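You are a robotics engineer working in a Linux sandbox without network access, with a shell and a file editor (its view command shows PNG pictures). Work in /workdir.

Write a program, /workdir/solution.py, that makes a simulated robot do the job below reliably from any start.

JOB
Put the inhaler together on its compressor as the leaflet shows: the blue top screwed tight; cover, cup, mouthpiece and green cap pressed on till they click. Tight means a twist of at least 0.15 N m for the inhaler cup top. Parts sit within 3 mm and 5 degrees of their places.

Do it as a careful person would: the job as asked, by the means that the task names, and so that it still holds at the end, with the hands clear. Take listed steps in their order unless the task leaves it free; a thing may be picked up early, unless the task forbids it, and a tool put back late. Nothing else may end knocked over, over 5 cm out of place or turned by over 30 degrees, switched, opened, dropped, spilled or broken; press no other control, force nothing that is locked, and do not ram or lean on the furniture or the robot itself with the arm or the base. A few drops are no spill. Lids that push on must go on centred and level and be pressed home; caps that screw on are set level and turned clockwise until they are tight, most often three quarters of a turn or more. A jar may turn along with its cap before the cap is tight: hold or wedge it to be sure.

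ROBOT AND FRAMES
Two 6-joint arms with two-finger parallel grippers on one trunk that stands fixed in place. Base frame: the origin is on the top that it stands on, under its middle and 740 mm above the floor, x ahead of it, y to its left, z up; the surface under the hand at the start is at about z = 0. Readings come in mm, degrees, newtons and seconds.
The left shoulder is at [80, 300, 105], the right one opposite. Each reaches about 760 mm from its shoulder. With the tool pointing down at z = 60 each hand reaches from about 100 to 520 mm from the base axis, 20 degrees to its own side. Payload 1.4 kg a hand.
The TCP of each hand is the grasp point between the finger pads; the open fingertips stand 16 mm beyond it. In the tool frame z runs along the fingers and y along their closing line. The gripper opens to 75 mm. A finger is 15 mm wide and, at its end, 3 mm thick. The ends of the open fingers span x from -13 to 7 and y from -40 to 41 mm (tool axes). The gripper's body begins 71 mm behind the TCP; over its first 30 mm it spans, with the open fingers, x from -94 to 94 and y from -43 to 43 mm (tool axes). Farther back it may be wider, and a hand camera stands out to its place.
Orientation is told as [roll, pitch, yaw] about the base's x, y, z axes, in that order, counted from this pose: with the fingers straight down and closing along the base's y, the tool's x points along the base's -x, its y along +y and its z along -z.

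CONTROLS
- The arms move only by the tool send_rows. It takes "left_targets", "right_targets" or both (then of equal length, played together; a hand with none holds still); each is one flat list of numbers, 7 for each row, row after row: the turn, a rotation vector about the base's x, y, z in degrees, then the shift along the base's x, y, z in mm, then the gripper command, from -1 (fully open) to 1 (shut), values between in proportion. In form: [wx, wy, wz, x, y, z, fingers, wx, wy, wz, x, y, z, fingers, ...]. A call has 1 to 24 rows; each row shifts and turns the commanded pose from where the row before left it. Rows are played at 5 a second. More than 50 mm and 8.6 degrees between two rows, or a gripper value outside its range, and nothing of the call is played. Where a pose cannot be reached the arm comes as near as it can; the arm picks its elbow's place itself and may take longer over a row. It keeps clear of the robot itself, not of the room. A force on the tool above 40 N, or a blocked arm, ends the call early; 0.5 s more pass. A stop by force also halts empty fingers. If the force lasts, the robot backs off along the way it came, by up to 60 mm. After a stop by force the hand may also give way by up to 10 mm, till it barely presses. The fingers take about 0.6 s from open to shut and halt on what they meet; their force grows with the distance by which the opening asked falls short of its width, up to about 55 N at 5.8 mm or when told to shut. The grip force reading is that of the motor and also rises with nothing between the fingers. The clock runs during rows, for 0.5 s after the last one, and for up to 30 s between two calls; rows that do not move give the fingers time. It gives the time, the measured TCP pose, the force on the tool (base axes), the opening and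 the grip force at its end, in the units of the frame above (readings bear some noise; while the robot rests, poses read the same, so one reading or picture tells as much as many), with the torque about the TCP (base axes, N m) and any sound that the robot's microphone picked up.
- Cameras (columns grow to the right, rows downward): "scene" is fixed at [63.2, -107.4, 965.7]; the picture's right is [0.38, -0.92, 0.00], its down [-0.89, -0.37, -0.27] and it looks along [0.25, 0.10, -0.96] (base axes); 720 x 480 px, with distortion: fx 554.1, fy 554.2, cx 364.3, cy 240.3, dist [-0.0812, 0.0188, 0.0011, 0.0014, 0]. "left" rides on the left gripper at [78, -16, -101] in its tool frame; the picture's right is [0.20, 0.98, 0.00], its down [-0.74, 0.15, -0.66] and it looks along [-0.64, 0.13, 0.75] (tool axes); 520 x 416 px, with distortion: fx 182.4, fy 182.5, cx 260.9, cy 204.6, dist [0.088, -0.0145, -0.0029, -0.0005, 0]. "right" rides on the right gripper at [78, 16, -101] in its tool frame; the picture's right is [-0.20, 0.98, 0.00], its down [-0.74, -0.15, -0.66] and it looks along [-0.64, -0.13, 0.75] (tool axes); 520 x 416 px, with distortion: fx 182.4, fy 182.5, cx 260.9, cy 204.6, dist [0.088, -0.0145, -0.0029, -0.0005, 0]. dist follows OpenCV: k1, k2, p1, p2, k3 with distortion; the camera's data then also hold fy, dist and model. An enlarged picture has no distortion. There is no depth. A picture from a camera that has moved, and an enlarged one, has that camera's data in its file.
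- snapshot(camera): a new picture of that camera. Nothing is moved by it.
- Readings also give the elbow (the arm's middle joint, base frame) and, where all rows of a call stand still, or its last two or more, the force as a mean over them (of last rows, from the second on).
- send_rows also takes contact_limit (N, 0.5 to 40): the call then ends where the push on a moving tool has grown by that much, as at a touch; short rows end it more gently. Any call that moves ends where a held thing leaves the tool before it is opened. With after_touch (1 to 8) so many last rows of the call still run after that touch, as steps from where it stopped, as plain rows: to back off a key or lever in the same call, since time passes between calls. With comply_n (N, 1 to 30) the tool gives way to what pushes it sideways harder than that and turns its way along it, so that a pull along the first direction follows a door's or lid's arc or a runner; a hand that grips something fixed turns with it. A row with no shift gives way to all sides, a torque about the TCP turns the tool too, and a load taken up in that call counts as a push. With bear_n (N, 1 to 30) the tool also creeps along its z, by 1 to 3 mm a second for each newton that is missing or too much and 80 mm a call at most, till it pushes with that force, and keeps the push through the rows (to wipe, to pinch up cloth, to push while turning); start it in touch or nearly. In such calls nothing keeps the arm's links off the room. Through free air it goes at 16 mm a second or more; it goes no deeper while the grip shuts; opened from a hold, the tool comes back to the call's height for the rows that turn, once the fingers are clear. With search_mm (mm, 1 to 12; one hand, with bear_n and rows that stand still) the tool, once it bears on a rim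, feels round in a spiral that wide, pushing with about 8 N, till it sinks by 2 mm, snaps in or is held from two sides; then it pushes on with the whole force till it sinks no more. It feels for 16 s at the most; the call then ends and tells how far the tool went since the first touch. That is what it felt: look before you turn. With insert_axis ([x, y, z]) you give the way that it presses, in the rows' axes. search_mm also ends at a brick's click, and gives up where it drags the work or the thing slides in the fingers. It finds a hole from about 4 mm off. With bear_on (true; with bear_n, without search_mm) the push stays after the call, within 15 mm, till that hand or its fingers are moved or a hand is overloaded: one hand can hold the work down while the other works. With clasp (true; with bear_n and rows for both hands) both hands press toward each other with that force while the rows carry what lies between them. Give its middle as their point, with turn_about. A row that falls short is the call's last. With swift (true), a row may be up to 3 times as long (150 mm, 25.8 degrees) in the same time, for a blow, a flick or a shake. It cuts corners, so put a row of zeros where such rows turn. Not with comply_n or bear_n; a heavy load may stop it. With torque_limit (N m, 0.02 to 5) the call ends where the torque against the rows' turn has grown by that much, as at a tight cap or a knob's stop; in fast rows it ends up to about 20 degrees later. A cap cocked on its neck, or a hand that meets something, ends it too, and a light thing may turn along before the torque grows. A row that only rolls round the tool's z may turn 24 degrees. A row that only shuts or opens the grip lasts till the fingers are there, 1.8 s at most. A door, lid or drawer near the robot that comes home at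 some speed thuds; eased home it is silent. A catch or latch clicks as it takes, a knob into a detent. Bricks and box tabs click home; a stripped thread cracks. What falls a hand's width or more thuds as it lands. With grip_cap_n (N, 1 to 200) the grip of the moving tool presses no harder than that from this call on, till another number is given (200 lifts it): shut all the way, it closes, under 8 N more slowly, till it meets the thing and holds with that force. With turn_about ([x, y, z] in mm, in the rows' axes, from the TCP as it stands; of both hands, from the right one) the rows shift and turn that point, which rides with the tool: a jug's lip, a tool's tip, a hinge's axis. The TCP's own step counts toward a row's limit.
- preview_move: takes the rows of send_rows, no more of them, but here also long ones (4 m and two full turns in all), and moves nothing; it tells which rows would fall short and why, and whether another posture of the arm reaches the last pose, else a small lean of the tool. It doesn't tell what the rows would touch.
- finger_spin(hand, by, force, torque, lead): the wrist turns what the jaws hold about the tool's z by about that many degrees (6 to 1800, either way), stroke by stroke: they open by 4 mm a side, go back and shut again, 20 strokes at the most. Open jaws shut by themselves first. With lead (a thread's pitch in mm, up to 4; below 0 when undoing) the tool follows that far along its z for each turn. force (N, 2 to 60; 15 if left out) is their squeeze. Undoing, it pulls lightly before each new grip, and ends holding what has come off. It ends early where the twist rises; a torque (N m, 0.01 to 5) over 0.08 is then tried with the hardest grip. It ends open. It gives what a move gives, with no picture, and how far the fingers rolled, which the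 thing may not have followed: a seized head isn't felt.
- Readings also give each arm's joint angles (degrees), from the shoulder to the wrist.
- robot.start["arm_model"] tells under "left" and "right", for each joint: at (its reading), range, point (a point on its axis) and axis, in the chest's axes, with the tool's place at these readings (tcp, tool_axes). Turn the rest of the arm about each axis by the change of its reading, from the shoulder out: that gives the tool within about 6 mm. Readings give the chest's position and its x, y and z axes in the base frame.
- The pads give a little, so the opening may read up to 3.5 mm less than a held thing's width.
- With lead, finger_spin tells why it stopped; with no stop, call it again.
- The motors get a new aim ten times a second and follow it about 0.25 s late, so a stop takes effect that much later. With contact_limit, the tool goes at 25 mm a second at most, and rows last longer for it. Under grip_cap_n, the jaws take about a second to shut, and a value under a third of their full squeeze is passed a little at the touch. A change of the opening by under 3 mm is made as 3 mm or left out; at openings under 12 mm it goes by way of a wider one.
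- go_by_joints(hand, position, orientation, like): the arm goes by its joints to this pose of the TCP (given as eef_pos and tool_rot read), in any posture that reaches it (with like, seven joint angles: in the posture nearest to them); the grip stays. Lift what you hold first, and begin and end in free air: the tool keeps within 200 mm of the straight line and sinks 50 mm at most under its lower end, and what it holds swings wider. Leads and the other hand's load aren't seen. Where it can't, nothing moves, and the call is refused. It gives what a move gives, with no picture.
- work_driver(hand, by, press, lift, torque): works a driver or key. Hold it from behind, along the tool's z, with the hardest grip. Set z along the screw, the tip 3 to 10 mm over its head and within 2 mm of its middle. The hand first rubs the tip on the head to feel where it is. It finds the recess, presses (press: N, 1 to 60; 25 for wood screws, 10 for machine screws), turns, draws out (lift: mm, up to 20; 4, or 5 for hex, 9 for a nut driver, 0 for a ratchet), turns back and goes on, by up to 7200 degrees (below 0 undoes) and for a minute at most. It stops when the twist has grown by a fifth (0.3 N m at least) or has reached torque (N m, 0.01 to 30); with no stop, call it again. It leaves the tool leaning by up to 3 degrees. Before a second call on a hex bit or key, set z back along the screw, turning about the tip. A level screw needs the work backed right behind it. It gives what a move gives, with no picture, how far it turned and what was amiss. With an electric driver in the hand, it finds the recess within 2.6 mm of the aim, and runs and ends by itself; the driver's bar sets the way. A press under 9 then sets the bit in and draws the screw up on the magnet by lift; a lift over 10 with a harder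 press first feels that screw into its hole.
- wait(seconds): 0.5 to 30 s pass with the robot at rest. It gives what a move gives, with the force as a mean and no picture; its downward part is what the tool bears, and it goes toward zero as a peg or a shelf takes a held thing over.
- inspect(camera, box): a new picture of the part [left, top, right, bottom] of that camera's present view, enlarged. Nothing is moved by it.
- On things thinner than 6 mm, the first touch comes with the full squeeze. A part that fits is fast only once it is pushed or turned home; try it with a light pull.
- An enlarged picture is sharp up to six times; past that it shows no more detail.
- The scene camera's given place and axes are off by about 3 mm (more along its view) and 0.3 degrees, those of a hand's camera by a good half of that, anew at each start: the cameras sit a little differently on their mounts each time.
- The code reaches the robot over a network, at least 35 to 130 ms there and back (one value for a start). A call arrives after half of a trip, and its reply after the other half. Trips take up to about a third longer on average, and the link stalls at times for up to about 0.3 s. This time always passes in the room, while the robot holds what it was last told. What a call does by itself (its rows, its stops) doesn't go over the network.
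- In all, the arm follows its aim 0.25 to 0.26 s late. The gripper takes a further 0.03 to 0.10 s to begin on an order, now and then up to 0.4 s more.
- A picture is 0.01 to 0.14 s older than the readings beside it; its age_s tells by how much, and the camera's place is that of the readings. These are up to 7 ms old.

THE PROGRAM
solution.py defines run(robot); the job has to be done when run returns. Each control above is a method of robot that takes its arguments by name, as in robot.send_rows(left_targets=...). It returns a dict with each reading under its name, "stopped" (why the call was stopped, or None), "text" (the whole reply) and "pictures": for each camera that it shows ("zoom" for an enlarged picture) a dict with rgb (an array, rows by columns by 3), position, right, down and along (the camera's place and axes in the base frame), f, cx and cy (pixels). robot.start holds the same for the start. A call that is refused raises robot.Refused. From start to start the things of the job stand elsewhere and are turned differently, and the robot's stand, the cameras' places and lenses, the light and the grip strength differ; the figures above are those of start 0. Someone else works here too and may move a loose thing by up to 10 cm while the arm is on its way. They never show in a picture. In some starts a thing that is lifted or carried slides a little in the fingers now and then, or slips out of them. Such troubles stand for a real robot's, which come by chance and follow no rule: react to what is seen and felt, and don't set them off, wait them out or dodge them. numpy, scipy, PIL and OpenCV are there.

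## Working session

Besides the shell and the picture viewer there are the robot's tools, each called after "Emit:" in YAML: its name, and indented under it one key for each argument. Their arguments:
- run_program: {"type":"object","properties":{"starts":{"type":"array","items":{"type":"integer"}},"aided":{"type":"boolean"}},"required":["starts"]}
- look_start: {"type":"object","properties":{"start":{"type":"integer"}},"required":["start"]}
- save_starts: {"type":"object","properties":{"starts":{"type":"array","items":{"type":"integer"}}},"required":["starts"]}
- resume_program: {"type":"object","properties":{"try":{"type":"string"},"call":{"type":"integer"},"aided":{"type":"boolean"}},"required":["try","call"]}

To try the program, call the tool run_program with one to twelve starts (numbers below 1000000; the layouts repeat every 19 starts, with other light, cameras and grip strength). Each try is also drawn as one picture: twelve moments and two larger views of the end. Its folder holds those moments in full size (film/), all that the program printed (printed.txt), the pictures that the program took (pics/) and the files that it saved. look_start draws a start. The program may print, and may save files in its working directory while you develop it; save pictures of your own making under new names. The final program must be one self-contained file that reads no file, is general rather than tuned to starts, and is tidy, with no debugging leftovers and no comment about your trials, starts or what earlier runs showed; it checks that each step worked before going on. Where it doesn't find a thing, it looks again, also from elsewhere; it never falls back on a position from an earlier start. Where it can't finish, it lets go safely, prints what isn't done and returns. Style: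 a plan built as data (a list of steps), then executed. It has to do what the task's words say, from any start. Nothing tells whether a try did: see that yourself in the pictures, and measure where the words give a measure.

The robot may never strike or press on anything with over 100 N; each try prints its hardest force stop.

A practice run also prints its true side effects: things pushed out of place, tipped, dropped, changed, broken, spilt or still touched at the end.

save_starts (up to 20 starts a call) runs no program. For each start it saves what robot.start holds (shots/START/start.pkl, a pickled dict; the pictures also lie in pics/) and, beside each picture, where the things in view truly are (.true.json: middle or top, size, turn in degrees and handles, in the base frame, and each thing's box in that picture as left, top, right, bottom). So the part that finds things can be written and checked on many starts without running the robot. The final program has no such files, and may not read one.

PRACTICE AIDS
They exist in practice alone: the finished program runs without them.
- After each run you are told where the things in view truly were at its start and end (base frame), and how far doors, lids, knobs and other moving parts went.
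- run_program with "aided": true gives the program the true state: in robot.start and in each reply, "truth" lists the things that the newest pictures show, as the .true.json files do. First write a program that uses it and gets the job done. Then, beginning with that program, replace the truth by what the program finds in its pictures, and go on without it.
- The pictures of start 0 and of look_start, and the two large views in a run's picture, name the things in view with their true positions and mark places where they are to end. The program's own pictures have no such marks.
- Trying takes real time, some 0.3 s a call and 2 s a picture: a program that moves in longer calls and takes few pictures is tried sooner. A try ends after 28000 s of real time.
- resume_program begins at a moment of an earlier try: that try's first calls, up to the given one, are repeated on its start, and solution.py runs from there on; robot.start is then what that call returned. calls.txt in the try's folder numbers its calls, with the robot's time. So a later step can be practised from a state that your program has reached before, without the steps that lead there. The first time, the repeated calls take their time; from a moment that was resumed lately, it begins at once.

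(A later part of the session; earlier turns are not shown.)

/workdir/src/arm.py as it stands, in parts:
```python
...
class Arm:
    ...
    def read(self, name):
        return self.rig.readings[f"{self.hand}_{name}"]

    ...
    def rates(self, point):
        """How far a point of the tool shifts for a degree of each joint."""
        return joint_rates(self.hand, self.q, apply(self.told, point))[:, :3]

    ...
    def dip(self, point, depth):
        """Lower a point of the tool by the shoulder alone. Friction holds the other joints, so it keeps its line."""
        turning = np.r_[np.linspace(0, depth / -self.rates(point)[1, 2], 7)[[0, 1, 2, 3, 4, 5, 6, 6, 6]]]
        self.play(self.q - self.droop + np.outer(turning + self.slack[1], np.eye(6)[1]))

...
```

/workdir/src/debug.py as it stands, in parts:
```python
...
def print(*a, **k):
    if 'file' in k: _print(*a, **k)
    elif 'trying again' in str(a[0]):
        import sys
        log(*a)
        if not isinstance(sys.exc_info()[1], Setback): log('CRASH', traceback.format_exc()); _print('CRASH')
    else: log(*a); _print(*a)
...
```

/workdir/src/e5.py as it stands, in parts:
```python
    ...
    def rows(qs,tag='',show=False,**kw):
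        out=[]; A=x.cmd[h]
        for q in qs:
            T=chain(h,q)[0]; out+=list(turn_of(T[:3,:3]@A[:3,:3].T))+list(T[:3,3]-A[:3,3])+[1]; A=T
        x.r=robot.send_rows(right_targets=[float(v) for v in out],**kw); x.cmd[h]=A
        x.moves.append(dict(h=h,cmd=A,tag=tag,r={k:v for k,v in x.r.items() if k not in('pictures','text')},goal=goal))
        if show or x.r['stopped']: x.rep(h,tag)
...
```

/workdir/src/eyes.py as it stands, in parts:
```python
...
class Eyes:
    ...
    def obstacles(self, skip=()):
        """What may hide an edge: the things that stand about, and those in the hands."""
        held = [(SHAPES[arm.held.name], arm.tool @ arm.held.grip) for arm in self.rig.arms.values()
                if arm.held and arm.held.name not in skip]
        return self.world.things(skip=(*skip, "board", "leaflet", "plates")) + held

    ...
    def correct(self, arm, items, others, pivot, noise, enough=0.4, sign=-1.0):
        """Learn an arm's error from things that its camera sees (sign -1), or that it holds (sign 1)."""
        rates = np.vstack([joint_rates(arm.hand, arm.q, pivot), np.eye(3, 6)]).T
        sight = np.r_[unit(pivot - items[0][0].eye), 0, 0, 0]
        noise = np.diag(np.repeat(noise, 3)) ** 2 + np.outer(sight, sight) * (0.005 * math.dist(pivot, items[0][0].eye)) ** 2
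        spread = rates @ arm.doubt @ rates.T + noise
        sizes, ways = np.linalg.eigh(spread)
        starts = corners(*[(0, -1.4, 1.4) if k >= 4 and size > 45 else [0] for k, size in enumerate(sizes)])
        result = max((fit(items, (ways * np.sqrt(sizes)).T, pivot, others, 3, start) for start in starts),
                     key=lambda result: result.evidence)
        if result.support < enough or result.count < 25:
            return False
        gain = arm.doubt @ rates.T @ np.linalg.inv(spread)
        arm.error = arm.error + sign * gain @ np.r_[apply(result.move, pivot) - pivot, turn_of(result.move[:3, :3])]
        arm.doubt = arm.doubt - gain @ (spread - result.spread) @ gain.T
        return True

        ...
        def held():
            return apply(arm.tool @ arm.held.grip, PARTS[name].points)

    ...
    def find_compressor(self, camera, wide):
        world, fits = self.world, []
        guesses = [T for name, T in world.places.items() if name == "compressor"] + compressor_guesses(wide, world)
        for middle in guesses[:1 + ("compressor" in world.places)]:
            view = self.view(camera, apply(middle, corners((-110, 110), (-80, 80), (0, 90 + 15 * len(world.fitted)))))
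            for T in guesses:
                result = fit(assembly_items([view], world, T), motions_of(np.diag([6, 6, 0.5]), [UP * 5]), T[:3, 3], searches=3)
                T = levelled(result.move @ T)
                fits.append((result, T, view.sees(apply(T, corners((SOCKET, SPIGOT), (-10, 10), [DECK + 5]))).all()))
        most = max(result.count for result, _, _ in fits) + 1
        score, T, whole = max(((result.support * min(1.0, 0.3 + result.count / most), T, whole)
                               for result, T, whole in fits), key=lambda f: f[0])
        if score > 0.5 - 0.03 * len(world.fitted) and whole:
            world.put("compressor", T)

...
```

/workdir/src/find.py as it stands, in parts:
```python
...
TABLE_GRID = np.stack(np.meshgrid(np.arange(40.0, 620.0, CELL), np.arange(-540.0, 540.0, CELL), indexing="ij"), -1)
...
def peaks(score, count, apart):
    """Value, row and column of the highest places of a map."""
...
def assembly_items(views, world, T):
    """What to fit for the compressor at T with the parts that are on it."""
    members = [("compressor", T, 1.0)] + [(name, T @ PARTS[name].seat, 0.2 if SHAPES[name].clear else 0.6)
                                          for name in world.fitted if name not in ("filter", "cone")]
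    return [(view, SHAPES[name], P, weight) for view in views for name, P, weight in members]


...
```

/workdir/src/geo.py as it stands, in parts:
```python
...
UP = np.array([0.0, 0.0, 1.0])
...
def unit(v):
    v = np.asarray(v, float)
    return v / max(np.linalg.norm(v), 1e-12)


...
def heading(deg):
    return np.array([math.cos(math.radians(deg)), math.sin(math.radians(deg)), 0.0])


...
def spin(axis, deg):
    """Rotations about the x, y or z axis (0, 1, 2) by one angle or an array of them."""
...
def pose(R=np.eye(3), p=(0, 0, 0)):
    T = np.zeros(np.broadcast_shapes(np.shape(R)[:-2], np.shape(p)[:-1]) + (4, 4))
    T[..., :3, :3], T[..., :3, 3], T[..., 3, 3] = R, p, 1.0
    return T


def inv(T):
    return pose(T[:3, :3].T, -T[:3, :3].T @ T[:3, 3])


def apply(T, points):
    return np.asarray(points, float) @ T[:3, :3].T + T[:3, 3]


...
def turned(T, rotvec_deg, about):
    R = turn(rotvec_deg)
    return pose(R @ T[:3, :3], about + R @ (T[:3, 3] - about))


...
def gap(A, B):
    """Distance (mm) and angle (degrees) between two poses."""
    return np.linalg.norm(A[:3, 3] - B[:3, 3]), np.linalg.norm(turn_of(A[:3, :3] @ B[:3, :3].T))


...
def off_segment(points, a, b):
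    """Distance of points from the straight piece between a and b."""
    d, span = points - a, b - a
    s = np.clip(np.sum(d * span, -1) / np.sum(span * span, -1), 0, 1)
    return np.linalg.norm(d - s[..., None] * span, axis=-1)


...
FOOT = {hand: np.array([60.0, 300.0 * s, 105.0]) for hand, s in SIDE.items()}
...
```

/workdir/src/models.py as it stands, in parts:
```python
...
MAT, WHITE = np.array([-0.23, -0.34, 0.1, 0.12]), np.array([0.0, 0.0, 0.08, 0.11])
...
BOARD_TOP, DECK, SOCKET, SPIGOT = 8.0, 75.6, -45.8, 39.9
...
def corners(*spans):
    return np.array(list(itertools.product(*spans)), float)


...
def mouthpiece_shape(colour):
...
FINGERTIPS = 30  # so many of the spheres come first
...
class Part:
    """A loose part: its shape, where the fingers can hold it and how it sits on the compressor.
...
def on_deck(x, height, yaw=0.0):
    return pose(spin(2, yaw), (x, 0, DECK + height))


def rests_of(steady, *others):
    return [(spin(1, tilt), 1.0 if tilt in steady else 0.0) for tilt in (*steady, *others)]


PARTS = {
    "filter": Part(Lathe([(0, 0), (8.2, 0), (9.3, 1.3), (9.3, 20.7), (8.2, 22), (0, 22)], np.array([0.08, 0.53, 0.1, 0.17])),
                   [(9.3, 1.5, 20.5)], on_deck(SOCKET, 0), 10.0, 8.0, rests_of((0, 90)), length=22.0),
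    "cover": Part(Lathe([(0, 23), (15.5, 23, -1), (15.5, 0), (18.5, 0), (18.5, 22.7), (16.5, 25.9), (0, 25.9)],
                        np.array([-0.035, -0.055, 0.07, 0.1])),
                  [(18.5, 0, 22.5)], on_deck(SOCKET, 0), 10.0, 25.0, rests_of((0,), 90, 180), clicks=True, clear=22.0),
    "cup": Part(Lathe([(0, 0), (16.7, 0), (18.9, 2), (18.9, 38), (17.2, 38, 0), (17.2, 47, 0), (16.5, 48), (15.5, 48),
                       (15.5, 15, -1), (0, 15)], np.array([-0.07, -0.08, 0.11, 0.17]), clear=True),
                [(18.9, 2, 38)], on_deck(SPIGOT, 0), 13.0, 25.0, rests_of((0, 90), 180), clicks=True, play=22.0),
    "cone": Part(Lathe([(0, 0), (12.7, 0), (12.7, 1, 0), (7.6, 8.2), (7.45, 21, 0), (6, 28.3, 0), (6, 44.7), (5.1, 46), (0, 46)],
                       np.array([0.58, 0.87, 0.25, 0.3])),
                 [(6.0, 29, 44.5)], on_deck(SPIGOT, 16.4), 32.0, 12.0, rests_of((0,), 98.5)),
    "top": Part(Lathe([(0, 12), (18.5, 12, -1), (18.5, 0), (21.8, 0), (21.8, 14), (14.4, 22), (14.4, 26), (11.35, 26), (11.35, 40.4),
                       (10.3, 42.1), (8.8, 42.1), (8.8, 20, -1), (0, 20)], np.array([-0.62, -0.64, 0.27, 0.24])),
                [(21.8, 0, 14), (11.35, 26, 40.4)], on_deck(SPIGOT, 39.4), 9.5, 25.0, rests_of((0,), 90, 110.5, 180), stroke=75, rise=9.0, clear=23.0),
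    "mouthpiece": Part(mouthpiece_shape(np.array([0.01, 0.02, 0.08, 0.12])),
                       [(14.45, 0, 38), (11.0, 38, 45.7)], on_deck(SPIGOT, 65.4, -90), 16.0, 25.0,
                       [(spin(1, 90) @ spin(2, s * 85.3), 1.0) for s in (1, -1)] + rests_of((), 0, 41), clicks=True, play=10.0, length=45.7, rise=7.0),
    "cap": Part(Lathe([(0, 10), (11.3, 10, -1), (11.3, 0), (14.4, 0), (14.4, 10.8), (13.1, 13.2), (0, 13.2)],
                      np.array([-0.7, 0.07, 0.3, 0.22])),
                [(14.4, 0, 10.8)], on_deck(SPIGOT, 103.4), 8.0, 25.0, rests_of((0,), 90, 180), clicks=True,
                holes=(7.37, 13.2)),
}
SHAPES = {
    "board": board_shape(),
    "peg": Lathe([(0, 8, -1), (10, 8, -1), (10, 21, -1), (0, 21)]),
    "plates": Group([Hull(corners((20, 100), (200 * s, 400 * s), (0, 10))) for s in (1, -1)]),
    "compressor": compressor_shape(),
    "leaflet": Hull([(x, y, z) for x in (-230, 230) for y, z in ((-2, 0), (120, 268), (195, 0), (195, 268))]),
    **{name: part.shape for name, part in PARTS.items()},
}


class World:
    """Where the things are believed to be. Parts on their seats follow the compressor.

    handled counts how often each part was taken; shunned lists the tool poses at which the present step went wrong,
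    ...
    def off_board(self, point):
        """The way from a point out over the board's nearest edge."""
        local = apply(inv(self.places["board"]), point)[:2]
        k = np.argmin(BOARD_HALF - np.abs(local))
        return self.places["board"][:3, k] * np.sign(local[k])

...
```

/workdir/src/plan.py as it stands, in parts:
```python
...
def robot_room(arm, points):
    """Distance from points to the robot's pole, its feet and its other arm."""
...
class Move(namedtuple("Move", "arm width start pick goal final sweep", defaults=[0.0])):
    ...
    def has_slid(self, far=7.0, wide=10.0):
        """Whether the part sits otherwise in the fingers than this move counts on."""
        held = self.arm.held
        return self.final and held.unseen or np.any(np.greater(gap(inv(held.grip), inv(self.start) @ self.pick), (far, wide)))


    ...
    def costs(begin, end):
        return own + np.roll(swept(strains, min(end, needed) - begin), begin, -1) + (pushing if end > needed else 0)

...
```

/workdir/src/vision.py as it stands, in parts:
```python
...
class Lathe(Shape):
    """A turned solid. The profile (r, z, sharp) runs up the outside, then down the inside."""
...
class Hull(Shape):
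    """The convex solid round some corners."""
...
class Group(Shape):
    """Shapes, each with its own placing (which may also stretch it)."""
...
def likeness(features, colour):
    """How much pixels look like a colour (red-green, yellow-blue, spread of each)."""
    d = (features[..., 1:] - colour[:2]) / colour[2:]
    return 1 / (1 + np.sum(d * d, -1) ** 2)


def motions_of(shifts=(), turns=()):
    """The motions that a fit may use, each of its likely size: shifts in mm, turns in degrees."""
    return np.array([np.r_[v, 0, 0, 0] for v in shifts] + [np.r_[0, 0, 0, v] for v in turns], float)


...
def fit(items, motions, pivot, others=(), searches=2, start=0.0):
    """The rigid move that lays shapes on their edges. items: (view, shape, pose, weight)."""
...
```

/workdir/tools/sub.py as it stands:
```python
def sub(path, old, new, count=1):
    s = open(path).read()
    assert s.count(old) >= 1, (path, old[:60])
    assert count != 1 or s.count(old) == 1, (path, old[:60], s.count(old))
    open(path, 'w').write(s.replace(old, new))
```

```bash
cd /workdir && cat src/vision.py
```

```text
# ---------------------------------------------------------------- pictures

TO_CHANNELS = np.array([[1, 1, 1], [1 / 2, -1 / 2, 0], [1 / 3, 1 / 3, -2 / 3]])


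def colour_features(rgb):
    """Log brightness, red-green and yellow-blue of each pixel."""
    v = np.log(np.asarray(rgb, np.float32) / 255.0 + 0.06)
    r, g, b = v[..., 0], v[..., 1], v[..., 2]
    return np.stack([(r + g + b) / 3, r - g, (r + g) / 2 - b], -1)


class View:
    """A picture with its camera. told is the pose that the robot gives, T the best known one."""

    def __init__(self, pic, cast=np.zeros(3, np.float32)):
        self.rgb = pic["rgb"]
        R = np.column_stack([pic["right"], pic["down"], pic["along"]])
        self.told = pose(Rotation.from_matrix(R).as_matrix(), pic["position"])
        self.T = self.told.copy()
        self.f = np.array([pic["f"], pic.get("fy", pic["f"])], float)
        self.c = np.array([pic["cx"], pic["cy"]], float) - 0.5
        self.dist = None if pic.get("dist") is None else np.array(pic["dist"], float)
        self.size = np.array(self.rgb.shape[1::-1], float)
        self.features = cv2.GaussianBlur(colour_features(self.rgb), (0, 0), 0.7) - cast
        self.screens = []

    @property
    def eye(self):
        return self.T[:3, 3]

    def pixels(self, local):
        xy = local[..., :2] / np.maximum(local[..., 2:], 1.0)
        if self.dist is not None:
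            k1, k2, p1, p2, k3 = self.dist
            x, y = np.clip(xy[..., 0], -2, 2), np.clip(xy[..., 1], -2, 2)
            r2 = np.minimum(x * x + y * y, 4.0)
            k = 1 + r2 * (k1 + r2 * (k2 + r2 * k3))
            xy = np.stack([x * k + 2 * p1 * x * y + p2 * (r2 + 2 * x * x),
                           y * k + p1 * (r2 + 2 * y * y) + 2 * p2 * x * y], -1)
        return xy * self.f + self.c

    def project(self, points):
        return self.pixels(apply(inv(self.T), points))

    def shows(self, points, margin=4.0):
        local = apply(inv(self.T), points)
        uv = self.pixels(local)
        return (local[..., 2] > 25.0) & np.all((uv > margin) & (uv < self.size - 1 - margin), -1)

    def ray(self, uv):
        goal = (np.asarray(uv, float) - self.c) / self.f
        xy = goal.copy()
        for _ in range(12):
            xy = xy + goal - (self.pixels(np.concatenate([xy * 100, np.full(xy.shape[:-1] + (1,), 100.0)], -1))
                              - self.c) / self.f
        return np.concatenate([xy, np.ones(xy.shape[:-1] + (1,))], -1) @ self.T[:3, :3].T

    def on_level(self, uv, z):
        d = self.ray(uv)
        return self.eye + d * ((z - self.eye[2]) / d[..., 2:])

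    def sample(self, uv):
        uv = np.asarray(uv, np.float32)
        return cv2.remap(self.features, uv[..., 0], uv[..., 1], cv2.INTER_LINEAR, borderMode=cv2.BORDER_REPLICATE)

    def sees(self, points, things=(), grown=0.0, through_clear=True):
        """Which points lie in the picture, and neither behind the robot nor behind these things."""
        seen = self.shows(points)
        for by, screens in ((grown, things), (grown + 1.0, self.screens)):
            for shape, T in screens:
                if seen.any() and not (shape.clear and through_clear):
                    back = inv(T)
                    seen[seen] = ~shape.hides(apply(back, self.eye), apply(back, points[seen]), by)
        return seen

    def box(self, points, most=6.0):
        """The part of the picture to enlarge so that it holds these points."""
        uv = np.clip(self.project(points), 0, self.size)
        half = self.size / 2 * np.clip((np.ptp(uv, axis=0) / self.size).max(), 1 / most, 0.9)
        middle = np.clip((uv.min(0) + uv.max(0)) / 2, half, self.size - half)
        return np.r_[middle - half, middle + half]


# ---------------------------------------------------------------- shapes
# A shape gives its edges as seen from an eye, one row each: point (3), tangent (3), way out (3), kind.
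# The way out points away from the shape's own colour.

OUTLINE, CREASE, BRIGHTER_OUT, DARKER_OUT = range(4)


def edge_rows(points, tangents, outward, kind):
    points = np.atleast_2d(points)
    n = len(points)
    return np.column_stack([points, np.broadcast_to(tangents, (n, 3)), np.broadcast_to(outward, (n, 3)),
                            np.broadcast_to(kind, n)])


def line_rows(a, b, outward, kind, step):
    a, b = np.asarray(a, float), np.asarray(b, float)
    n = max(1, int(round(np.linalg.norm(b - a) / step)))
    return edge_rows(a + np.outer((np.arange(n) + 0.5) / n, b - a), unit(b - a), outward, kind)


def ring(radius, step):
    a = np.linspace(0, 2 * math.pi, max(10, int(2 * math.pi * radius / step)), endpoint=False)
    zero = np.zeros_like(a)
    return np.column_stack([np.cos(a), np.sin(a), zero]), np.column_stack([-np.sin(a), np.cos(a), zero])


class Shape:
    centre, radius, colour, clear = np.zeros(3), 0.0, None, False
    pieces = ()  # sets of points whose convex hulls make up the shape

    def depth(self, points):
        """Signed distance to the surface, below zero inside."""
        raise NotImplementedError

    def edges(self, eye, step):
        return np.zeros((0, 10))

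    def hides(self, eye, points, grown=0.0):
        """Which points lie behind the shape as seen from the eye."""
        d = eye - points
        length = np.linalg.norm(d, axis=1)
        d = d / length[:, None]
        along = np.einsum("ij,ij->i", self.centre - points, d)
        half2 = (self.radius + grown) ** 2 - np.sum((self.centre - points) ** 2, 1) + along ** 2
        half = np.sqrt(np.maximum(half2, 0))
        at, end = np.maximum(along - half, 0.4), np.minimum(along + half, length)
        hidden = np.zeros(len(points), bool)
        live = np.flatnonzero((half2 > 0) & (at < end))
        while len(live):
            reach = self.depth(points[live] + d[live] * at[live, None]) - grown
            hidden[live] = reach < -0.2
            at[live] += np.maximum(reach, 0.4 + 0.03 * at[live] * (reach > -0.2) * (at[live] < 30))
            live = live[~hidden[live] & (at[live] < end[live])]
        return hidden


class Lathe(Shape):
    """A turned solid. The profile (r, z, sharp) runs up the outside, then down the inside."""

    def __init__(self, profile, colour=None, clear=False):
        self.profile = np.array([tuple(p) + (1,) * (3 - len(p)) for p in profile], float)
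        self.colour, self.clear = colour, clear
        rz = self.profile[:, :2]
        self.low, self.high, self.wide = rz[:, 1].min(), rz[:, 1].max(), rz[:, 0].max()
        self.centre = np.array([0, 0, (self.low + self.high) / 2])
        self.radius = np.hypot(rz[:, 0], rz[:, 1] - self.centre[2]).max()
        self.spans = np.roll(rz, -1, 0) - rz
        self.normals = self.spans[:, ::-1] * (1, -1) / np.maximum(np.linalg.norm(self.spans, axis=1), 1e-9)[:, None]
        outside = [ring(1.0, 0.5)[0] * r + UP * z for r, z in rz if r > 0]
        rising = np.diff(rz[rz[:, 0] > 0, 1]) > 0
        self.pieces = [np.vstack(pair) for pair, up in zip(zip(outside, outside[1:]), rising) if up]
        mask = np.zeros((int((self.high - self.low + 8) * 10), int((self.wide + 4) * 10)), np.uint8)
        cv2.fillPoly(mask, [np.round((rz + (0, 4 - self.low)) * 10).astype(np.int32)], 1)
        self.field = (cv2.distanceTransform(1 - mask, cv2.DIST_L2, 5)
                      - np.maximum(cv2.distanceTransform(mask, cv2.DIST_L2, 5) - 1, 0)) / 10

    def depth(self, points):
        r, z = np.hypot(points[..., 0], points[..., 1]), points[..., 2] - self.low + 4
        rows, cols = self.field.shape
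        ri, zi = np.minimum(r, (cols - 1) / 10), np.clip(z, 0, (rows - 1) / 10)
        near = self.field[np.rint(zi * 10).astype(int), np.rint(ri * 10).astype(int)]
        far = np.hypot(np.maximum(r - self.wide, 0), np.maximum(np.abs(points[..., 2] - self.centre[2])
                                                                - (self.high - self.low) / 2, 0))
        return np.where(far > 0, np.maximum(near, far), near)

    def edges(self, eye, step):
        rows = [np.zeros((0, 10))]
        far, way = math.hypot(eye[0], eye[1]), math.atan2(eye[1], eye[0])
        for i, (r, z, sharp) in enumerate(self.profile):
            before, after, span = self.normals[i - 1], self.normals[i], self.spans[i]
            if r > 0:
                out, tangent = ring(r, step)
                points = out * r + UP * z
                n0, n1 = out * before[0] + UP * before[1], out * after[0] + UP * after[1]
                sight = eye - points
                sight /= np.linalg.norm(sight, axis=1)[:, None]
                f0, f1 = np.sum(n0 * sight, 1), np.sum(n1 * sight, 1)
                convex = before[0] * after[1] - before[1] * after[0] > 0
                outline = (f0 * f1 < 0) & convex
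                crease = (f0 > 0.05) & (f1 > 0.05) & (sharp > 0)
                keep = (outline | crease) & (sharp >= 0)
                rows.append(edge_rows(points, tangent, n0 + n1, np.where(outline, OUTLINE, CREASE))[keep])
            if abs(span[1]) > 0.8 and after[0] > 0 and far > 1e-6 and sharp >= 0:
                c = (after[0] * r + after[1] * (z - eye[2])) / (after[0] * far)
                if abs(c) < 1:
                    for a in (way + math.acos(c), way - math.acos(c)):
                        out = np.array([math.cos(a), math.sin(a), 0.0])
                        rows.append(line_rows(out * r + UP * z, out * (r + span[0]) + UP * (z + span[1]),
                                              out * after[0] + UP * after[1], OUTLINE, step))
        return np.vstack(rows)


class Block(Shape):
    """A box with rounded edges."""

    def __init__(self, low, high, rounding, colour=None):
        low, high = np.array(low, float), np.array(high, float)
        self.centre, self.half, self.rounding = (low + high) / 2, (high - low) / 2 - rounding, rounding
        self.radius, self.colour = np.linalg.norm(self.half) + rounding, colour

    def depth(self, points):
        d = np.abs(points - self.centre) - self.half
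        return np.linalg.norm(np.maximum(d, 0), axis=-1) + np.minimum(d.max(-1), 0) - self.rounding

    def edges(self, eye, step):
        rows = [np.zeros((0, 10))]
        for k in range(3):
            i, j = (k + 1) % 3, (k + 2) % 3
            for si, sj in ((1, 1), (1, -1), (-1, 1), (-1, -1)):
                middle, along = self.centre.copy(), np.eye(3)[k] * self.half[k]
                middle[[i, j]] += si * self.half[i], sj * self.half[j]
                d = (eye - middle)[[i, j]]
                spread = math.acos(min(1.0, self.rounding / np.linalg.norm(d)))
                for a in (math.atan2(d[1], d[0]) + spread, math.atan2(d[1], d[0]) - spread):
                    n = np.zeros(3)
                    n[[i, j]] = math.cos(a), math.sin(a)
                    if n[i] * si >= 0 and n[j] * sj >= 0 and n[2] > -0.05:
                        on = middle + n * self.rounding
                        rows.append(line_rows(on - along, on + along, n, OUTLINE, step * 2))
        return np.vstack(rows)


class Print(Shape):
    """Level markings: straight lines (a, b, way out, kind) and circles (middle, radius, kind).

    They count where the sine of the angle at which the eye looks down on them is at least steep.
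    """

    def __init__(self, lines=(), circles=(), spacing=1.0, steep=0.12):
        self.lines, self.circles, self.spacing, self.steep = lines, circles, spacing, steep

    def depth(self, points):
        return np.full(points.shape[:-1], 1e3)

    def hides(self, eye, points, grown=0.0):
        return np.zeros(len(points), bool)

    def edges(self, eye, step):
        rows = [line_rows(a, b, out, kind, step * self.spacing) for a, b, out, kind in self.lines]
        for middle, radius, kind in self.circles:
            out, tangent = ring(radius, step)
            rows.append(edge_rows(middle + out * radius, tangent, out, kind))
        rows = np.vstack(rows)
        sight = eye - rows[:, :3]
        return rows[sight[:, 2] > self.steep * np.linalg.norm(sight, axis=1)]


class Hull(Shape):
    """The convex solid round some corners."""

    def __init__(self, corners):
        self.corners = np.array(corners, float)
        self.planes = np.unique(ConvexHull(self.corners).equations.round(6), axis=0)
        self.centre = self.corners.mean(0)
        self.radius = np.linalg.norm(self.corners - self.centre, axis=1).max()

    def depth(self, points):
        return (points @ self.planes[:, :3].T + self.planes[:, 3]).max(-1)

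    def hides(self, eye, points, grown=0.0):
        start = points @ self.planes[:, :3].T + self.planes[:, 3] - grown
        rate = (eye - points) @ self.planes[:, :3].T
        at = -start / np.where(np.abs(rate) < 1e-9, 1e-9, rate)
        return np.where(rate < 0, at, 0).max(1) < np.where(rate >= 0, at, 1).min(1).clip(max=1)


class Balls(Shape):
    """Spheres, one row each: middle and radius."""

    def __init__(self, balls):
        self.middles, self.radii = balls[:, :3], balls[:, 3]

    def hides(self, eye, points, grown=0.0):
        far = np.linalg.norm(points - eye, axis=1)[:, None]
        along = (points - eye) / far @ (self.middles - eye).T
        off = np.sum((self.middles - eye) ** 2, 1) - along ** 2
        return ((off < (self.radii + grown) ** 2) & (along > 0) & (along < far)).any(1)


class Group(Shape):
    """Shapes, each with its own placing (which may also stretch it)."""

    def __init__(self, members, colour=None):
        self.members = [(m, np.eye(4)) if isinstance(m, Shape) else m for m in members]
        self.members = [(shape, M, np.linalg.inv(M)) for shape, M in self.members]
        self.colour = colour
        self.pieces = [apply(M, piece) for shape, M, _ in self.members for piece in shape.pieces]
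        self.centre = apply(self.members[0][1], self.members[0][0].centre)
        self.radius = max(np.linalg.norm(apply(M, m.centre) - self.centre) + m.radius for m, M, _ in self.members)

    def depth(self, points):
        return np.min([shape.depth(apply(back, points)) for shape, _, back in self.members], 0)

    def hides(self, eye, points, grown=0.0):
        hidden = np.zeros(len(points), bool)
        for shape, _, back in self.members:
            hidden |= shape.hides(apply(back, eye), apply(back, points), grown)
        return hidden

    def edges(self, eye, step):
        rows = []
        for shape, M, back in self.members:
            e = shape.edges(apply(back, eye), step)
            rows.append(np.column_stack([apply(M, e[:, :3]), e[:, 3:6] @ M[:3, :3].T, e[:, 6:9] @ back[:3, :3], e[:, 9]]))
        return np.vstack(rows)


# ---------------------------------------------------------------- fitting shapes to pictures

def visible_edges(view, shape, T, others=()):
    """The shape's edges that the view can show, in the world's frame."""
    eye = apply(inv(T), view.eye)
    step = float(np.clip(max(np.linalg.norm(eye), 110.0) / view.f[0] * 6.0, 1.0, 4.0))
    e = shape.edges(eye, step)
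    e = e[view.sees(apply(T, e[:, :3]), others, through_clear=shape.colour is None)]
    e = e[~shape.hides(eye, e[:, :3])]
    return np.column_stack([apply(T, e[:, :3]), e[:, 3:6] @ T[:3, :3].T, e[:, 6:9] @ T[:3, :3].T, e[:, 9]])


class Strips:
    """Edge strength along short lines across a shape's expected edges, and how a motion shifts those edges."""

    def __init__(self, view, shape, T, others, motions, pivot, reach):
        e = visible_edges(view, shape, T, others)
        self.uv = view.project(e[:, :3])
        tangent = view.project(e[:, :3] + 0.2 * e[:, 3:6]) - self.uv
        length = np.linalg.norm(tangent, axis=1)
        keep = length > 0.25 * np.median(length) if len(e) else np.zeros(0, bool)
        e, self.uv, tangent = e[keep], self.uv[keep], tangent[keep] / length[keep, None]
        self.count = len(e)
        if not self.count:
            return
        points, kind = e[:, :3], e[:, 9]
        self.worth = np.where(kind == CREASE, 0.3, 1.0)
        normal = tangent[:, ::-1] * (1, -1)
        outward = np.sum((view.project(points + 0.2 * e[:, 6:9]) - self.uv) * normal, 1)
        self.normal = normal = normal * np.where(outward < 0, -1, 1)[:, None]
        moves = motions[:, None, :3] + np.cross(np.radians(motions[:, None, 3:]), points - pivot)
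        self.slopes = np.sum((view.project(points + 0.01 * moves) - self.uv) * normal, -1).T * 100
        self.half = int(np.clip(reach * np.percentile(np.linalg.norm(self.slopes, axis=1), 90), 4, 70)) + 3
        across = np.arange(-self.half, self.half + 1)
        centre = self.uv[:, None] + normal[:, None] * across[:, None]
        a, b, c = (view.sample(centre + tangent[:, None] * t) for t in (-1.7, 0.0, 1.7))
        colours = (a + b + c) / 3
        slope = np.gradient(colours, axis=1) * (1.0, 0.8, 0.8)
        self.raw = np.linalg.norm(np.gradient(np.exp(colours @ TO_CHANNELS), axis=1), axis=-1)
        strength = np.maximum(np.linalg.norm(slope, axis=-1) - 0.7 * np.linalg.norm((c - a) * (1.0, 0.8, 0.8), axis=-1) / 3.4, 0)
        wanted = np.select([kind == BRIGHTER_OUT, kind == DARKER_OUT], [1, -1], 0)[:, None]
        strength *= (wanted * slope[..., 0] >= 0) & np.all((centre > 1) & (centre < view.size - 2), -1)
        peak = np.zeros_like(strength, bool)
        peak[:, 1:-1] = (self.raw[:, 1:-1] >= self.raw[:, :-2]) & (self.raw[:, 1:-1] > self.raw[:, 2:])
        floor = np.where(kind == CREASE, 0.016, 0.03)[:, None]
        self.score = peak * strength ** 2 / (strength ** 2 + floor ** 2)
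        if shape.colour is not None:
            own = np.median(colours[:, max(0, self.half - 8):self.half - 2, 1:], (0, 1)) - shape.colour[:2]
            alike = likeness(colours, shape.colour + np.r_[np.clip(own, -shape.colour[2:], shape.colour[2:]), 0, 0])
            inner, outer = np.roll(alike, 2, 1), np.roll(alike, -2, 1)
            self.score *= np.select([kind[:, None] == OUTLINE, kind[:, None] == CREASE],
                                    [(0.2 + 0.8 * inner) * (1 - 0.2 * outer), 0.1 + 0.6 * inner * outer], 1.0)

    def spread(self, width):
        out = self.score.copy()
        for k in range(1, int(2.5 * width) + 1):
            w = math.exp(-0.5 * (k / width) ** 2)
            np.maximum(out[:, k:], w * self.score[:, :-k], out=out[:, k:])
            np.maximum(out[:, :-k], w * self.score[:, k:], out=out[:, :-k])
        out[:, 0] = out[:, -1] = 0
        return out

    def total(self, table, steps):
        at = np.clip(np.rint(steps @ self.slopes.T).astype(int) + self.half, 0, 2 * self.half)
        return table[np.arange(self.count), at].sum(1)

    def nearest(self, expected, width):
        """Offset and weight of the best edge near the expected offset of each strip."""
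        across = np.arange(-self.half, self.half + 1)
        near = self.score * np.exp(-0.5 * ((across - expected[:, None]) / width) ** 2)
        k = np.clip(near.argmax(1), 1, 2 * self.half - 1)
        i = np.arange(self.count)
        a, b, c = self.raw[i, k - 1], self.raw[i, k], self.raw[i, k + 1]
        return across[k] + np.clip(0.5 * (c - a) / np.maximum(2 * b - a - c, 1e-6), -0.6, 0.6), near[i, k]


def likeness(features, colour):
    """How much pixels look like a colour (red-green, yellow-blue, spread of each)."""
    d = (features[..., 1:] - colour[:2]) / colour[2:]
    return 1 / (1 + np.sum(d * d, -1) ** 2)


def motions_of(shifts=(), turns=()):
    """The motions that a fit may use, each of its likely size: shifts in mm, turns in degrees."""
    return np.array([np.r_[v, 0, 0, 0] for v in shifts] + [np.r_[0, 0, 0, v] for v in turns], float)


class Fit(namedtuple("Fit", "move support count spread")):
    @property
    def evidence(self):
        """How much edge speaks for it, less the edge that should be there and isn't."""
        return (self.support - 0.25) * self.count


def fit(items, motions, pivot, others=(), searches=2, start=0.0):
    """The rigid move that lays shapes on their edges. items: (view, shape, pose, weight)."""
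    rng = np.random.default_rng(0)
    x = np.zeros(len(motions)) + start

    def move_of(x):
        m = x @ motions
        return shifted(turned(np.eye(4), m[3:], pivot), m[:3])

    def strips_at(x, reach):
        M = move_of(x)
        out = []
        for view, shape, T, weight in items:
            screens = list(others) + [(s, M @ P) for v, s, P, _ in items if v is view and s is not shape]
            out.append((Strips(view, shape, M @ T, screens, motions, apply(M, pivot), reach), weight))
        return [(s, w) for s, w in out if s.count]

    for search in range(searches):
        size = 0.4 ** search
        strips = strips_at(x, 2.5 * size)
        if not strips:
            break
        count = sum(s.count * w for s, w in strips)
        pool = np.vstack([np.zeros(len(x)), rng.normal(size=(1200, len(x))) * size])
        for narrow in (0.3, 0.2, 0.12, 0.07, 0.04, 0.02):
            scores = sum(w * s.total(s.spread(max(1.0, narrow * s.half * 0.45)), pool) for s, w in strips) / count
            best = pool[np.argsort(0.004 * np.sum((pool + x) ** 2, 1) - scores)[:40]]
            a, b, c = best[rng.integers(0, 40, (3, 500))]
            pool = np.vstack([best, a + 0.5 * (b - c) + rng.normal(size=a.shape) * narrow * size * 0.4])
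        x = x + best[0]
    normal_matrix, support, count = np.eye(len(x)), 0.0, 0
    for widths in ((2.5, 2.0, 1.5), (1.5, 1.2, 1.2)):
        strips = strips_at(x, 0.0)
        step = np.zeros(len(x))
        for width in widths:
            normal_matrix, pull, support, count = np.eye(len(x)), -x, 0.0, 0
            for s, w in strips:
                offset, weight = s.nearest(s.slopes @ step, width)
                support, count = support + w * weight @ s.worth, count + w * s.worth.sum()
                weight = weight * w * 0.25
                normal_matrix = normal_matrix + s.slopes.T @ (s.slopes * weight[:, None])
                pull = pull + s.slopes.T @ (offset * weight)
            step = np.linalg.solve(normal_matrix, pull)
        x = x + step
    return Fit(move_of(x), support / max(count, 1), count, motions.T @ np.linalg.solve(normal_matrix, motions))
```

```bash
cd /workdir && for f in geo vision models arm find plan eyes job; do awk -v f=$f 'length>120{print f":"FNR":"length": "$0}' src/$f.py; done; cat tools/sub.py; cat tools/mockall.sh; python - <<'E'
import ast,re,subprocess
src=''.join(open(f'/workdir/src/{f}.py').read() for f in 'geo vision models arm find plan eyes job'.split())
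t=ast.parse(src)
names=[]
for n in ast.walk(t):
    if isinstance(n,(ast.FunctionDef,ast.ClassDef)): names.append(n.name)
for n in t.body:
    if isinstance(n,ast.Assign):
        for x in ast.walk(n.targets[0]):
            if isinstance(x,ast.Name): names.append(x.id)
for n in set(names):
    if len(re.findall(r'\b'+n+r'\b',src))<2: print('unused',n)
attrs=set(re.findall(r'self\.(\w+)',src))
for a in attrs:
    if len(re.findall(r'\.'+a+r'\b',src))<2: print('attr once',a)
E
```

```text
vision:308:122:             rows.append(np.column_stack([apply(M, e[:, :3]), e[:, 3:6] @ M[:3, :3].T, e[:, 6:9] @ back[:3, :3], e[:, 9]]))
vision:351:129:         strength = np.maximum(np.linalg.norm(slope, axis=-1) - 0.7 * np.linalg.norm((c - a) * (1.0, 0.8, 0.8), axis=-1) / 3.4, 0)
models:47:128:     return Group(fingers + [Hull(corners((-95, 11), (-70, 70), (-54, -90))), Hull(corners((-75, -12), (-32, 32), (-90, -190)))])
models:108:125:     "filter": Part(Lathe([(0, 0), (8.2, 0), (9.3, 1.3), (9.3, 20.7), (8.2, 22), (0, 22)], np.array([0.08, 0.53, 0.1, 0.17])),
models:116:129:     "cone": Part(Lathe([(0, 0), (12.7, 0), (12.7, 1, 0), (7.6, 8.2), (7.45, 21, 0), (6, 28.3, 0), (6, 44.7), (5.1, 46), (0, 46)],
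models:119:133:     "top": Part(Lathe([(0, 12), (18.5, 12, -1), (18.5, 0), (21.8, 0), (21.8, 14), (14.4, 22), (14.4, 26), (11.35, 26), (11.35, 40.4),
models:121:151:                 [(21.8, 0, 14), (11.35, 26, 40.4)], on_deck(SPIGOT, 39.4), 9.5, 25.0, rests_of((0,), 90, 110.5, 180), stroke=75, rise=9.0, clear=23.0),
models:124:151:                        [(spin(1, 90) @ spin(2, s * 85.3), 1.0) for s in (1, -1)] + rests_of((), 0, 41), clicks=True, play=10.0, length=45.7, rise=7.0),
arm:117:122:         aims = goals + np.array(ways) * self.slack - self.droop + np.outer(np.minimum(4 * s, 1), np.broadcast_to(lead, 6))
arm:174:121:         forces = [heading(a) * sideways for a in range(0, 361, 45)] + [-UP * down * s for s in (0, 0.5, 1, 1, 0.5, 0, 0)]
find:36:121:         found += [(value, pose(spin(2, yaw), (*TABLE_GRID[i, j], 0))) for value, i, j in peaks(score, min(count, 2), 16)]
find:80:123:     white = np.min([likeness(colours, WHITE * (1, 1, 1.3, 1.3)) * seen + 0.35 * (1 - seen) for colours, seen in levels], 0)
find:179:129:             starts.append((turned(kept[0], np.cross(UP, world.off_board(spot)) * 16, apply(kept[0], part.shape.centre)), likely))
plan:69:123:     rods = [(np.zeros(3), UP * 1000, 30), (np.zeros(3), UP, 55), *((foot * (1, 1, 0), foot, 45) for foot in FOOT.values()),
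plan:82:147:     own = np.minimum(robot_room(arm, hand[:, FINGERTIPS - 2:]), off_segment(hand[:, FINGERTIPS - 2:], joints[:, None, 1], joints[:, None, 2]) - 45)
plan:166:126:         return self.final and held.unseen or np.any(np.greater(gap(inv(held.grip), inv(self.start) @ self.pick), (far, wide)))
plan:222:121:         starts, tables = [arms[holder].tool @ arms[holder].held.grip], [np.full((len(arms), *holds.costs.shape), np.inf)]
eyes:70:125:         noise = np.diag(np.repeat(noise, 3)) ** 2 + np.outer(sight, sight) * (0.005 * math.dist(pivot, items[0][0].eye)) ** 2
eyes:128:123:             self.correct(arm, [(view, SHAPES[name], T, 1.0)], self.obstacles(skip=(name,)), T[:3, 3], (0.6, 0.8), sign=1.0)
eyes:138:122:             motions = motions_of([x * 2.2 * slide, y * 1.2, z * 2.2 * slide], [x * 1.2, y * 5.0 * slide, z * 1.2, *spins])
eyes:139:122:             result = max((fit([(view, look, P, 1.0)], motions, tcp, self.obstacles(skip=(name,))) for look in part.looks),
eyes:183:121:             result = fit([(view, part.shape, T, 1.0) for view in views], motions, T[:3, 3], self.obstacles(skip=(name,)))
eyes:240:128:                 result = fit(assembly_items([view], world, T), motions_of(np.diag([6, 6, 0.5]), [UP * 5]), T[:3, 3], searches=3)
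def sub(path, old, new, count=1):
    s = open(path).read()
    assert s.count(old) >= 1, (path, old[:60])
    assert count != 1 or s.count(old) == 1, (path, old[:60], s.count(old))
    open(path, 'w').write(s.replace(old, new))
#!/bin/bash
cd /workdir; export OMP_NUM_THREADS=1 OPENBLAS_NUM_THREADS=1
printf '%s\n' "$@" | xargs -P2 -I{} sh -c 'python tools/fake.py {} 2>&1 | tail -2 | tr "\n" " "; echo " setbacks $(grep -c SETBACK /tmp/fake$(echo {} | cut -d" " -f1)/log.txt) via $(grep -c " via " /tmp/fake$(echo {} | cut -d" " -f1)/log.txt)"'
unused run
attr once lower
attr once vantages
attr once take
attr once twist_released
attr once find_compressor
attr once recover
attr once line_up
attr once find_part
attr once shows
attr once settle
attr once ray
```

```bash
cd /workdir && cat > /tmp/wrap.py <<'E'
exec(open('/workdir/tools/sub.py').read())
S='/workdir/src/%s.py'
sub(S%'vision','''            rows.append(np.column_stack([apply(M, e[:, :3]), e[:, 3:6] @ M[:3, :3].T, e[:, 6:9] @ back[:3, :3], e[:, 9]]))
''','''            points, tangents, outward = apply(M, e[:, :3]), e[:, 3:6] @ M[:3, :3].T, e[:, 6:9] @ back[:3, :3]
            rows.append(np.column_stack([points, tangents, outward, e[:, 9]]))
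''')
sub(S%'vision','''        strength = np.maximum(np.linalg.norm(slope, axis=-1) - 0.7 * np.linalg.norm((c - a) * (1.0, 0.8, 0.8), axis=-1) / 3.4, 0)
''','''        lengthwise = np.linalg.norm((c - a) * (1.0, 0.8, 0.8), axis=-1)
        strength = np.maximum(np.linalg.norm(slope, axis=-1) - 0.7 * lengthwise / 3.4, 0)
''')
sub(S%'models','''    return Group(fingers + [Hull(corners((-95, 11), (-70, 70), (-54, -90))), Hull(corners((-75, -12), (-32, 32), (-90, -190)))])
''','''    body = [Hull(corners((-95, 11), (-70, 70), (-54, -90))), Hull(corners((-75, -12), (-32, 32), (-90, -190)))]
    return Group(fingers + body)
''')
s=open(S%'models').read()
a,b=s.index('PARTS = {'),s.index('SHAPES = {')
s=s[:a]+'''PARTS = {
    "filter": Part(
        Lathe([(0, 0), (8.2, 0), (9.3, 1.3), (9.3, 20.7), (8.2, 22), (0, 22)], np.array([0.08, 0.53, 0.1, 0.17])),
        bands=[(9.3, 1.5, 20.5)], seat=on_deck(SOCKET, 0), sink=10.0, squeeze=8.0, rests=rests_of((0, 90)),
        length=22.0),
    "cover": Part(
        Lathe([(0, 23), (15.5, 23, -1), (15.5, 0), (18.5, 0), (18.5, 22.7), (16.5, 25.9), (0, 25.9)],
              np.array([-0.035, -0.055, 0.07, 0.1])),
        bands=[(18.5, 0, 22.5)], seat=on_deck(SOCKET, 0), sink=10.0, squeeze=25.0, rests=rests_of((0,), 90, 180),
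        clicks=True, clear=22.0),
    "cup": Part(
        Lathe([(0, 0), (16.7, 0), (18.9, 2), (18.9, 38), (17.2, 38, 0), (17.2, 47, 0), (16.5, 48), (15.5, 48),
               (15.5, 15, -1), (0, 15)], np.array([-0.07, -0.08, 0.11, 0.17]), clear=True),
        bands=[(18.9, 2, 38)], seat=on_deck(SPIGOT, 0), sink=13.0, squeeze=25.0, rests=rests_of((0, 90), 180),
        clicks=True, play=22.0),
    "cone": Part(
        Lathe([(0, 0), (12.7, 0), (12.7, 1, 0), (7.6, 8.2), (7.45, 21, 0), (6, 28.3, 0), (6, 44.7), (5.1, 46), (0, 46)],
              np.array([0.58, 0.87, 0.25, 0.3])),
        bands=[(6.0, 29, 44.5)], seat=on_deck(SPIGOT, 16.4), sink=32.0, squeeze=12.0, rests=rests_of((0,), 98.5)),
    "top": Part(
        Lathe([(0, 12), (18.5, 12, -1), (18.5, 0), (21.8, 0), (21.8, 14), (14.4, 22), (14.4, 26), (11.35, 26),
               (11.35, 40.4), (10.3, 42.1), (8.8, 42.1), (8.8, 20, -1), (0, 20)], np.array([-0.62, -0.64, 0.27, 0.24])),
        bands=[(21.8, 0, 14), (11.35, 26, 40.4)], seat=on_deck(SPIGOT, 39.4), sink=9.5, squeeze=25.0,
        rests=rests_of((0,), 90, 110.5, 180), stroke=75, rise=9.0, clear=23.0),
    "mouthpiece": Part(
        mouthpiece_shape(np.array([0.01, 0.02, 0.08, 0.12])),
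        bands=[(14.45, 0, 38), (11.0, 38, 45.7)], seat=on_deck(SPIGOT, 65.4, -90), sink=16.0, squeeze=25.0,
        rests=[(spin(1, 90) @ spin(2, s * 85.3), 1.0) for s in (1, -1)] + rests_of((), 0, 41),
        clicks=True, play=10.0, length=45.7, rise=7.0),
    "cap": Part(
        Lathe([(0, 10), (11.3, 10, -1), (11.3, 0), (14.4, 0), (14.4, 10.8), (13.1, 13.2), (0, 13.2)],
              np.array([-0.7, 0.07, 0.3, 0.22])),
        bands=[(14.4, 0, 10.8)], seat=on_deck(SPIGOT, 103.4), sink=8.0, squeeze=25.0, rests=rests_of((0,), 90, 180),
        clicks=True, holes=(7.37, 13.2)),
}
'''+s[b:]
open(S%'models','w').write(s)
sub(S%'arm','''        aims = goals + np.array(ways) * self.slack - self.droop + np.outer(np.minimum(4 * s, 1), np.broadcast_to(lead, 6))
''','''        leads = np.outer(np.minimum(4 * s, 1), np.broadcast_to(lead, 6))
        aims = goals + np.array(ways) * self.slack - self.droop + leads
''')
sub(S%'arm','''        forces = [heading(a) * sideways for a in range(0, 361, 45)] + [-UP * down * s for s in (0, 0.5, 1, 1, 0.5, 0, 0)]
''','''        forces = [heading(a) * sideways for a in range(0, 361, 45)]
        forces += [-UP * down * s for s in (0, 0.5, 1, 1, 0.5, 0, 0)]
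''')
sub(S%'arm','''        turning = np.r_[np.linspace(0, depth / -self.rates(point)[1, 2], 7)[[0, 1, 2, 3, 4, 5, 6, 6, 6]]]
''','''        turning = np.linspace(0, depth / -self.rates(point)[1, 2], 7)[[0, 1, 2, 3, 4, 5, 6, 6, 6]]
''')
sub(S%'find','''        found += [(value, pose(spin(2, yaw), (*TABLE_GRID[i, j], 0))) for value, i, j in peaks(score, min(count, 2), 16)]
''','''        for value, i, j in peaks(score, min(count, 2), 16):
            found.append((value, pose(spin(2, yaw), (*TABLE_GRID[i, j], 0))))
''')
sub(S%'find','''    white = np.min([likeness(colours, WHITE * (1, 1, 1.3, 1.3)) * seen + 0.35 * (1 - seen) for colours, seen in levels], 0)
''','''    white = np.min([likeness(colours, OFF_WHITE) * seen + 0.35 * (1 - seen) for colours, seen in levels], 0)
''')
sub(S%'find','likeness(colours, WHITE * (1, 1, 1.3, 1.3))','likeness(colours, OFF_WHITE)')
sub(S%'find','''            starts.append((turned(kept[0], np.cross(UP, world.off_board(spot)) * 16, apply(kept[0], part.shape.centre)), likely))
''','''            leaning = np.cross(UP, world.off_board(spot)) * 16
            starts.append((turned(kept[0], leaning, apply(kept[0], part.shape.centre)), likely))
''')
sub(S%'plan','''    rods = [(np.zeros(3), UP * 1000, 30), (np.zeros(3), UP, 55), *((foot * (1, 1, 0), foot, 45) for foot in FOOT.values()),
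''','''    rods = [(np.zeros(3), UP * 1000, 30), (np.zeros(3), UP, 55),
            *((foot * (1, 1, 0), foot, 45) for foot in FOOT.values()),
''')
sub(S%'plan','''    own = np.minimum(robot_room(arm, hand[:, FINGERTIPS - 2:]), off_segment(hand[:, FINGERTIPS - 2:], joints[:, None, 1], joints[:, None, 2]) - 45)
''','''    bulk = hand[:, FINGERTIPS - 2:]
    own = np.minimum(robot_room(arm, bulk), off_segment(bulk, joints[:, None, 1], joints[:, None, 2]) - 45)
''')
sub(S%'plan','''        held = self.arm.held
        return self.final and held.unseen or np.any(np.greater(gap(inv(held.grip), inv(self.start) @ self.pick), (far, wide)))
''','''        held, planned = self.arm.held, inv(self.start) @ self.pick
        return self.final and held.unseen or np.any(np.greater(gap(inv(held.grip), planned), (far, wide)))
''')
sub(S%'plan','''        starts, tables = [arms[holder].tool @ arms[holder].held.grip], [np.full((len(arms), *holds.costs.shape), np.inf)]
''','''        starts = [arms[holder].tool @ arms[holder].held.grip]
        tables = [np.full((len(arms), *holds.costs.shape), np.inf)]
''')
sub(S%'eyes','''        sight = np.r_[unit(pivot - items[0][0].eye), 0, 0, 0]
        noise = np.diag(np.repeat(noise, 3)) ** 2 + np.outer(sight, sight) * (0.005 * math.dist(pivot, items[0][0].eye)) ** 2
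''','''        in_depth = 0.005 * np.r_[pivot - items[0][0].eye, 0, 0, 0]
        noise = np.diag(np.repeat(noise, 3)) ** 2 + np.outer(in_depth, in_depth)
''')
sub(S%'eyes','''            self.correct(arm, [(view, SHAPES[name], T, 1.0)], self.obstacles(skip=(name,)), T[:3, 3], (0.6, 0.8), sign=1.0)
''','''            items = [(view, SHAPES[name], T, 1.0)]
            self.correct(arm, items, self.obstacles(skip=(name,)), T[:3, 3], (0.6, 0.8), sign=1.0)
''')
sub(S%'eyes','''            motions = motions_of([x * 2.2 * slide, y * 1.2, z * 2.2 * slide], [x * 1.2, y * 5.0 * slide, z * 1.2, *spins])
            result = max((fit([(view, look, P, 1.0)], motions, tcp, self.obstacles(skip=(name,))) for look in part.looks),
                         key=lambda result: result.support)
''','''            motions = motions_of([x * 2.2 * slide, y * 1.2, z * 2.2 * slide],
                                 [x * 1.2, y * 5.0 * slide, z * 1.2, *spins])
            fits = [fit([(view, look, P, 1.0)], motions, tcp, self.obstacles(skip=(name,))) for look in part.looks]
            result = max(fits, key=lambda result: result.support)
''')
sub(S%'eyes','''            result = fit([(view, part.shape, T, 1.0) for view in views], motions, T[:3, 3], self.obstacles(skip=(name,)))
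''','''            items = [(view, part.shape, T, 1.0) for view in views]
            result = fit(items, motions, T[:3, 3], self.obstacles(skip=(name,)))
''')
sub(S%'eyes','''                result = fit(assembly_items([view], world, T), motions_of(np.diag([6, 6, 0.5]), [UP * 5]), T[:3, 3], searches=3)
''','''                result = fit(assembly_items([view], world, T), motions, T[:3, 3], searches=3)
''')
sub(S%'eyes','''        world, fits = self.world, []
''','''        world, fits, motions = self.world, [], motions_of(np.diag([6, 6, 0.5]), [UP * 5])
''')
E
python /tmp/wrap.py; grep -n "WHITE" src/*.py | grep -v "^src/[ex][0-9]"
```

```text
src/find.py:81:    white = np.min([likeness(colours, OFF_WHITE) * seen + 0.35 * (1 - seen) for colours, seen in levels], 0)
src/find.py:98:    white = (likeness(colours, OFF_WHITE) - 0.4) * seen * (behind > 4)
src/models.py:5:MAT, WHITE = np.array([-0.23, -0.34, 0.1, 0.12]), np.array([0.0, 0.0, 0.08, 0.11])
```

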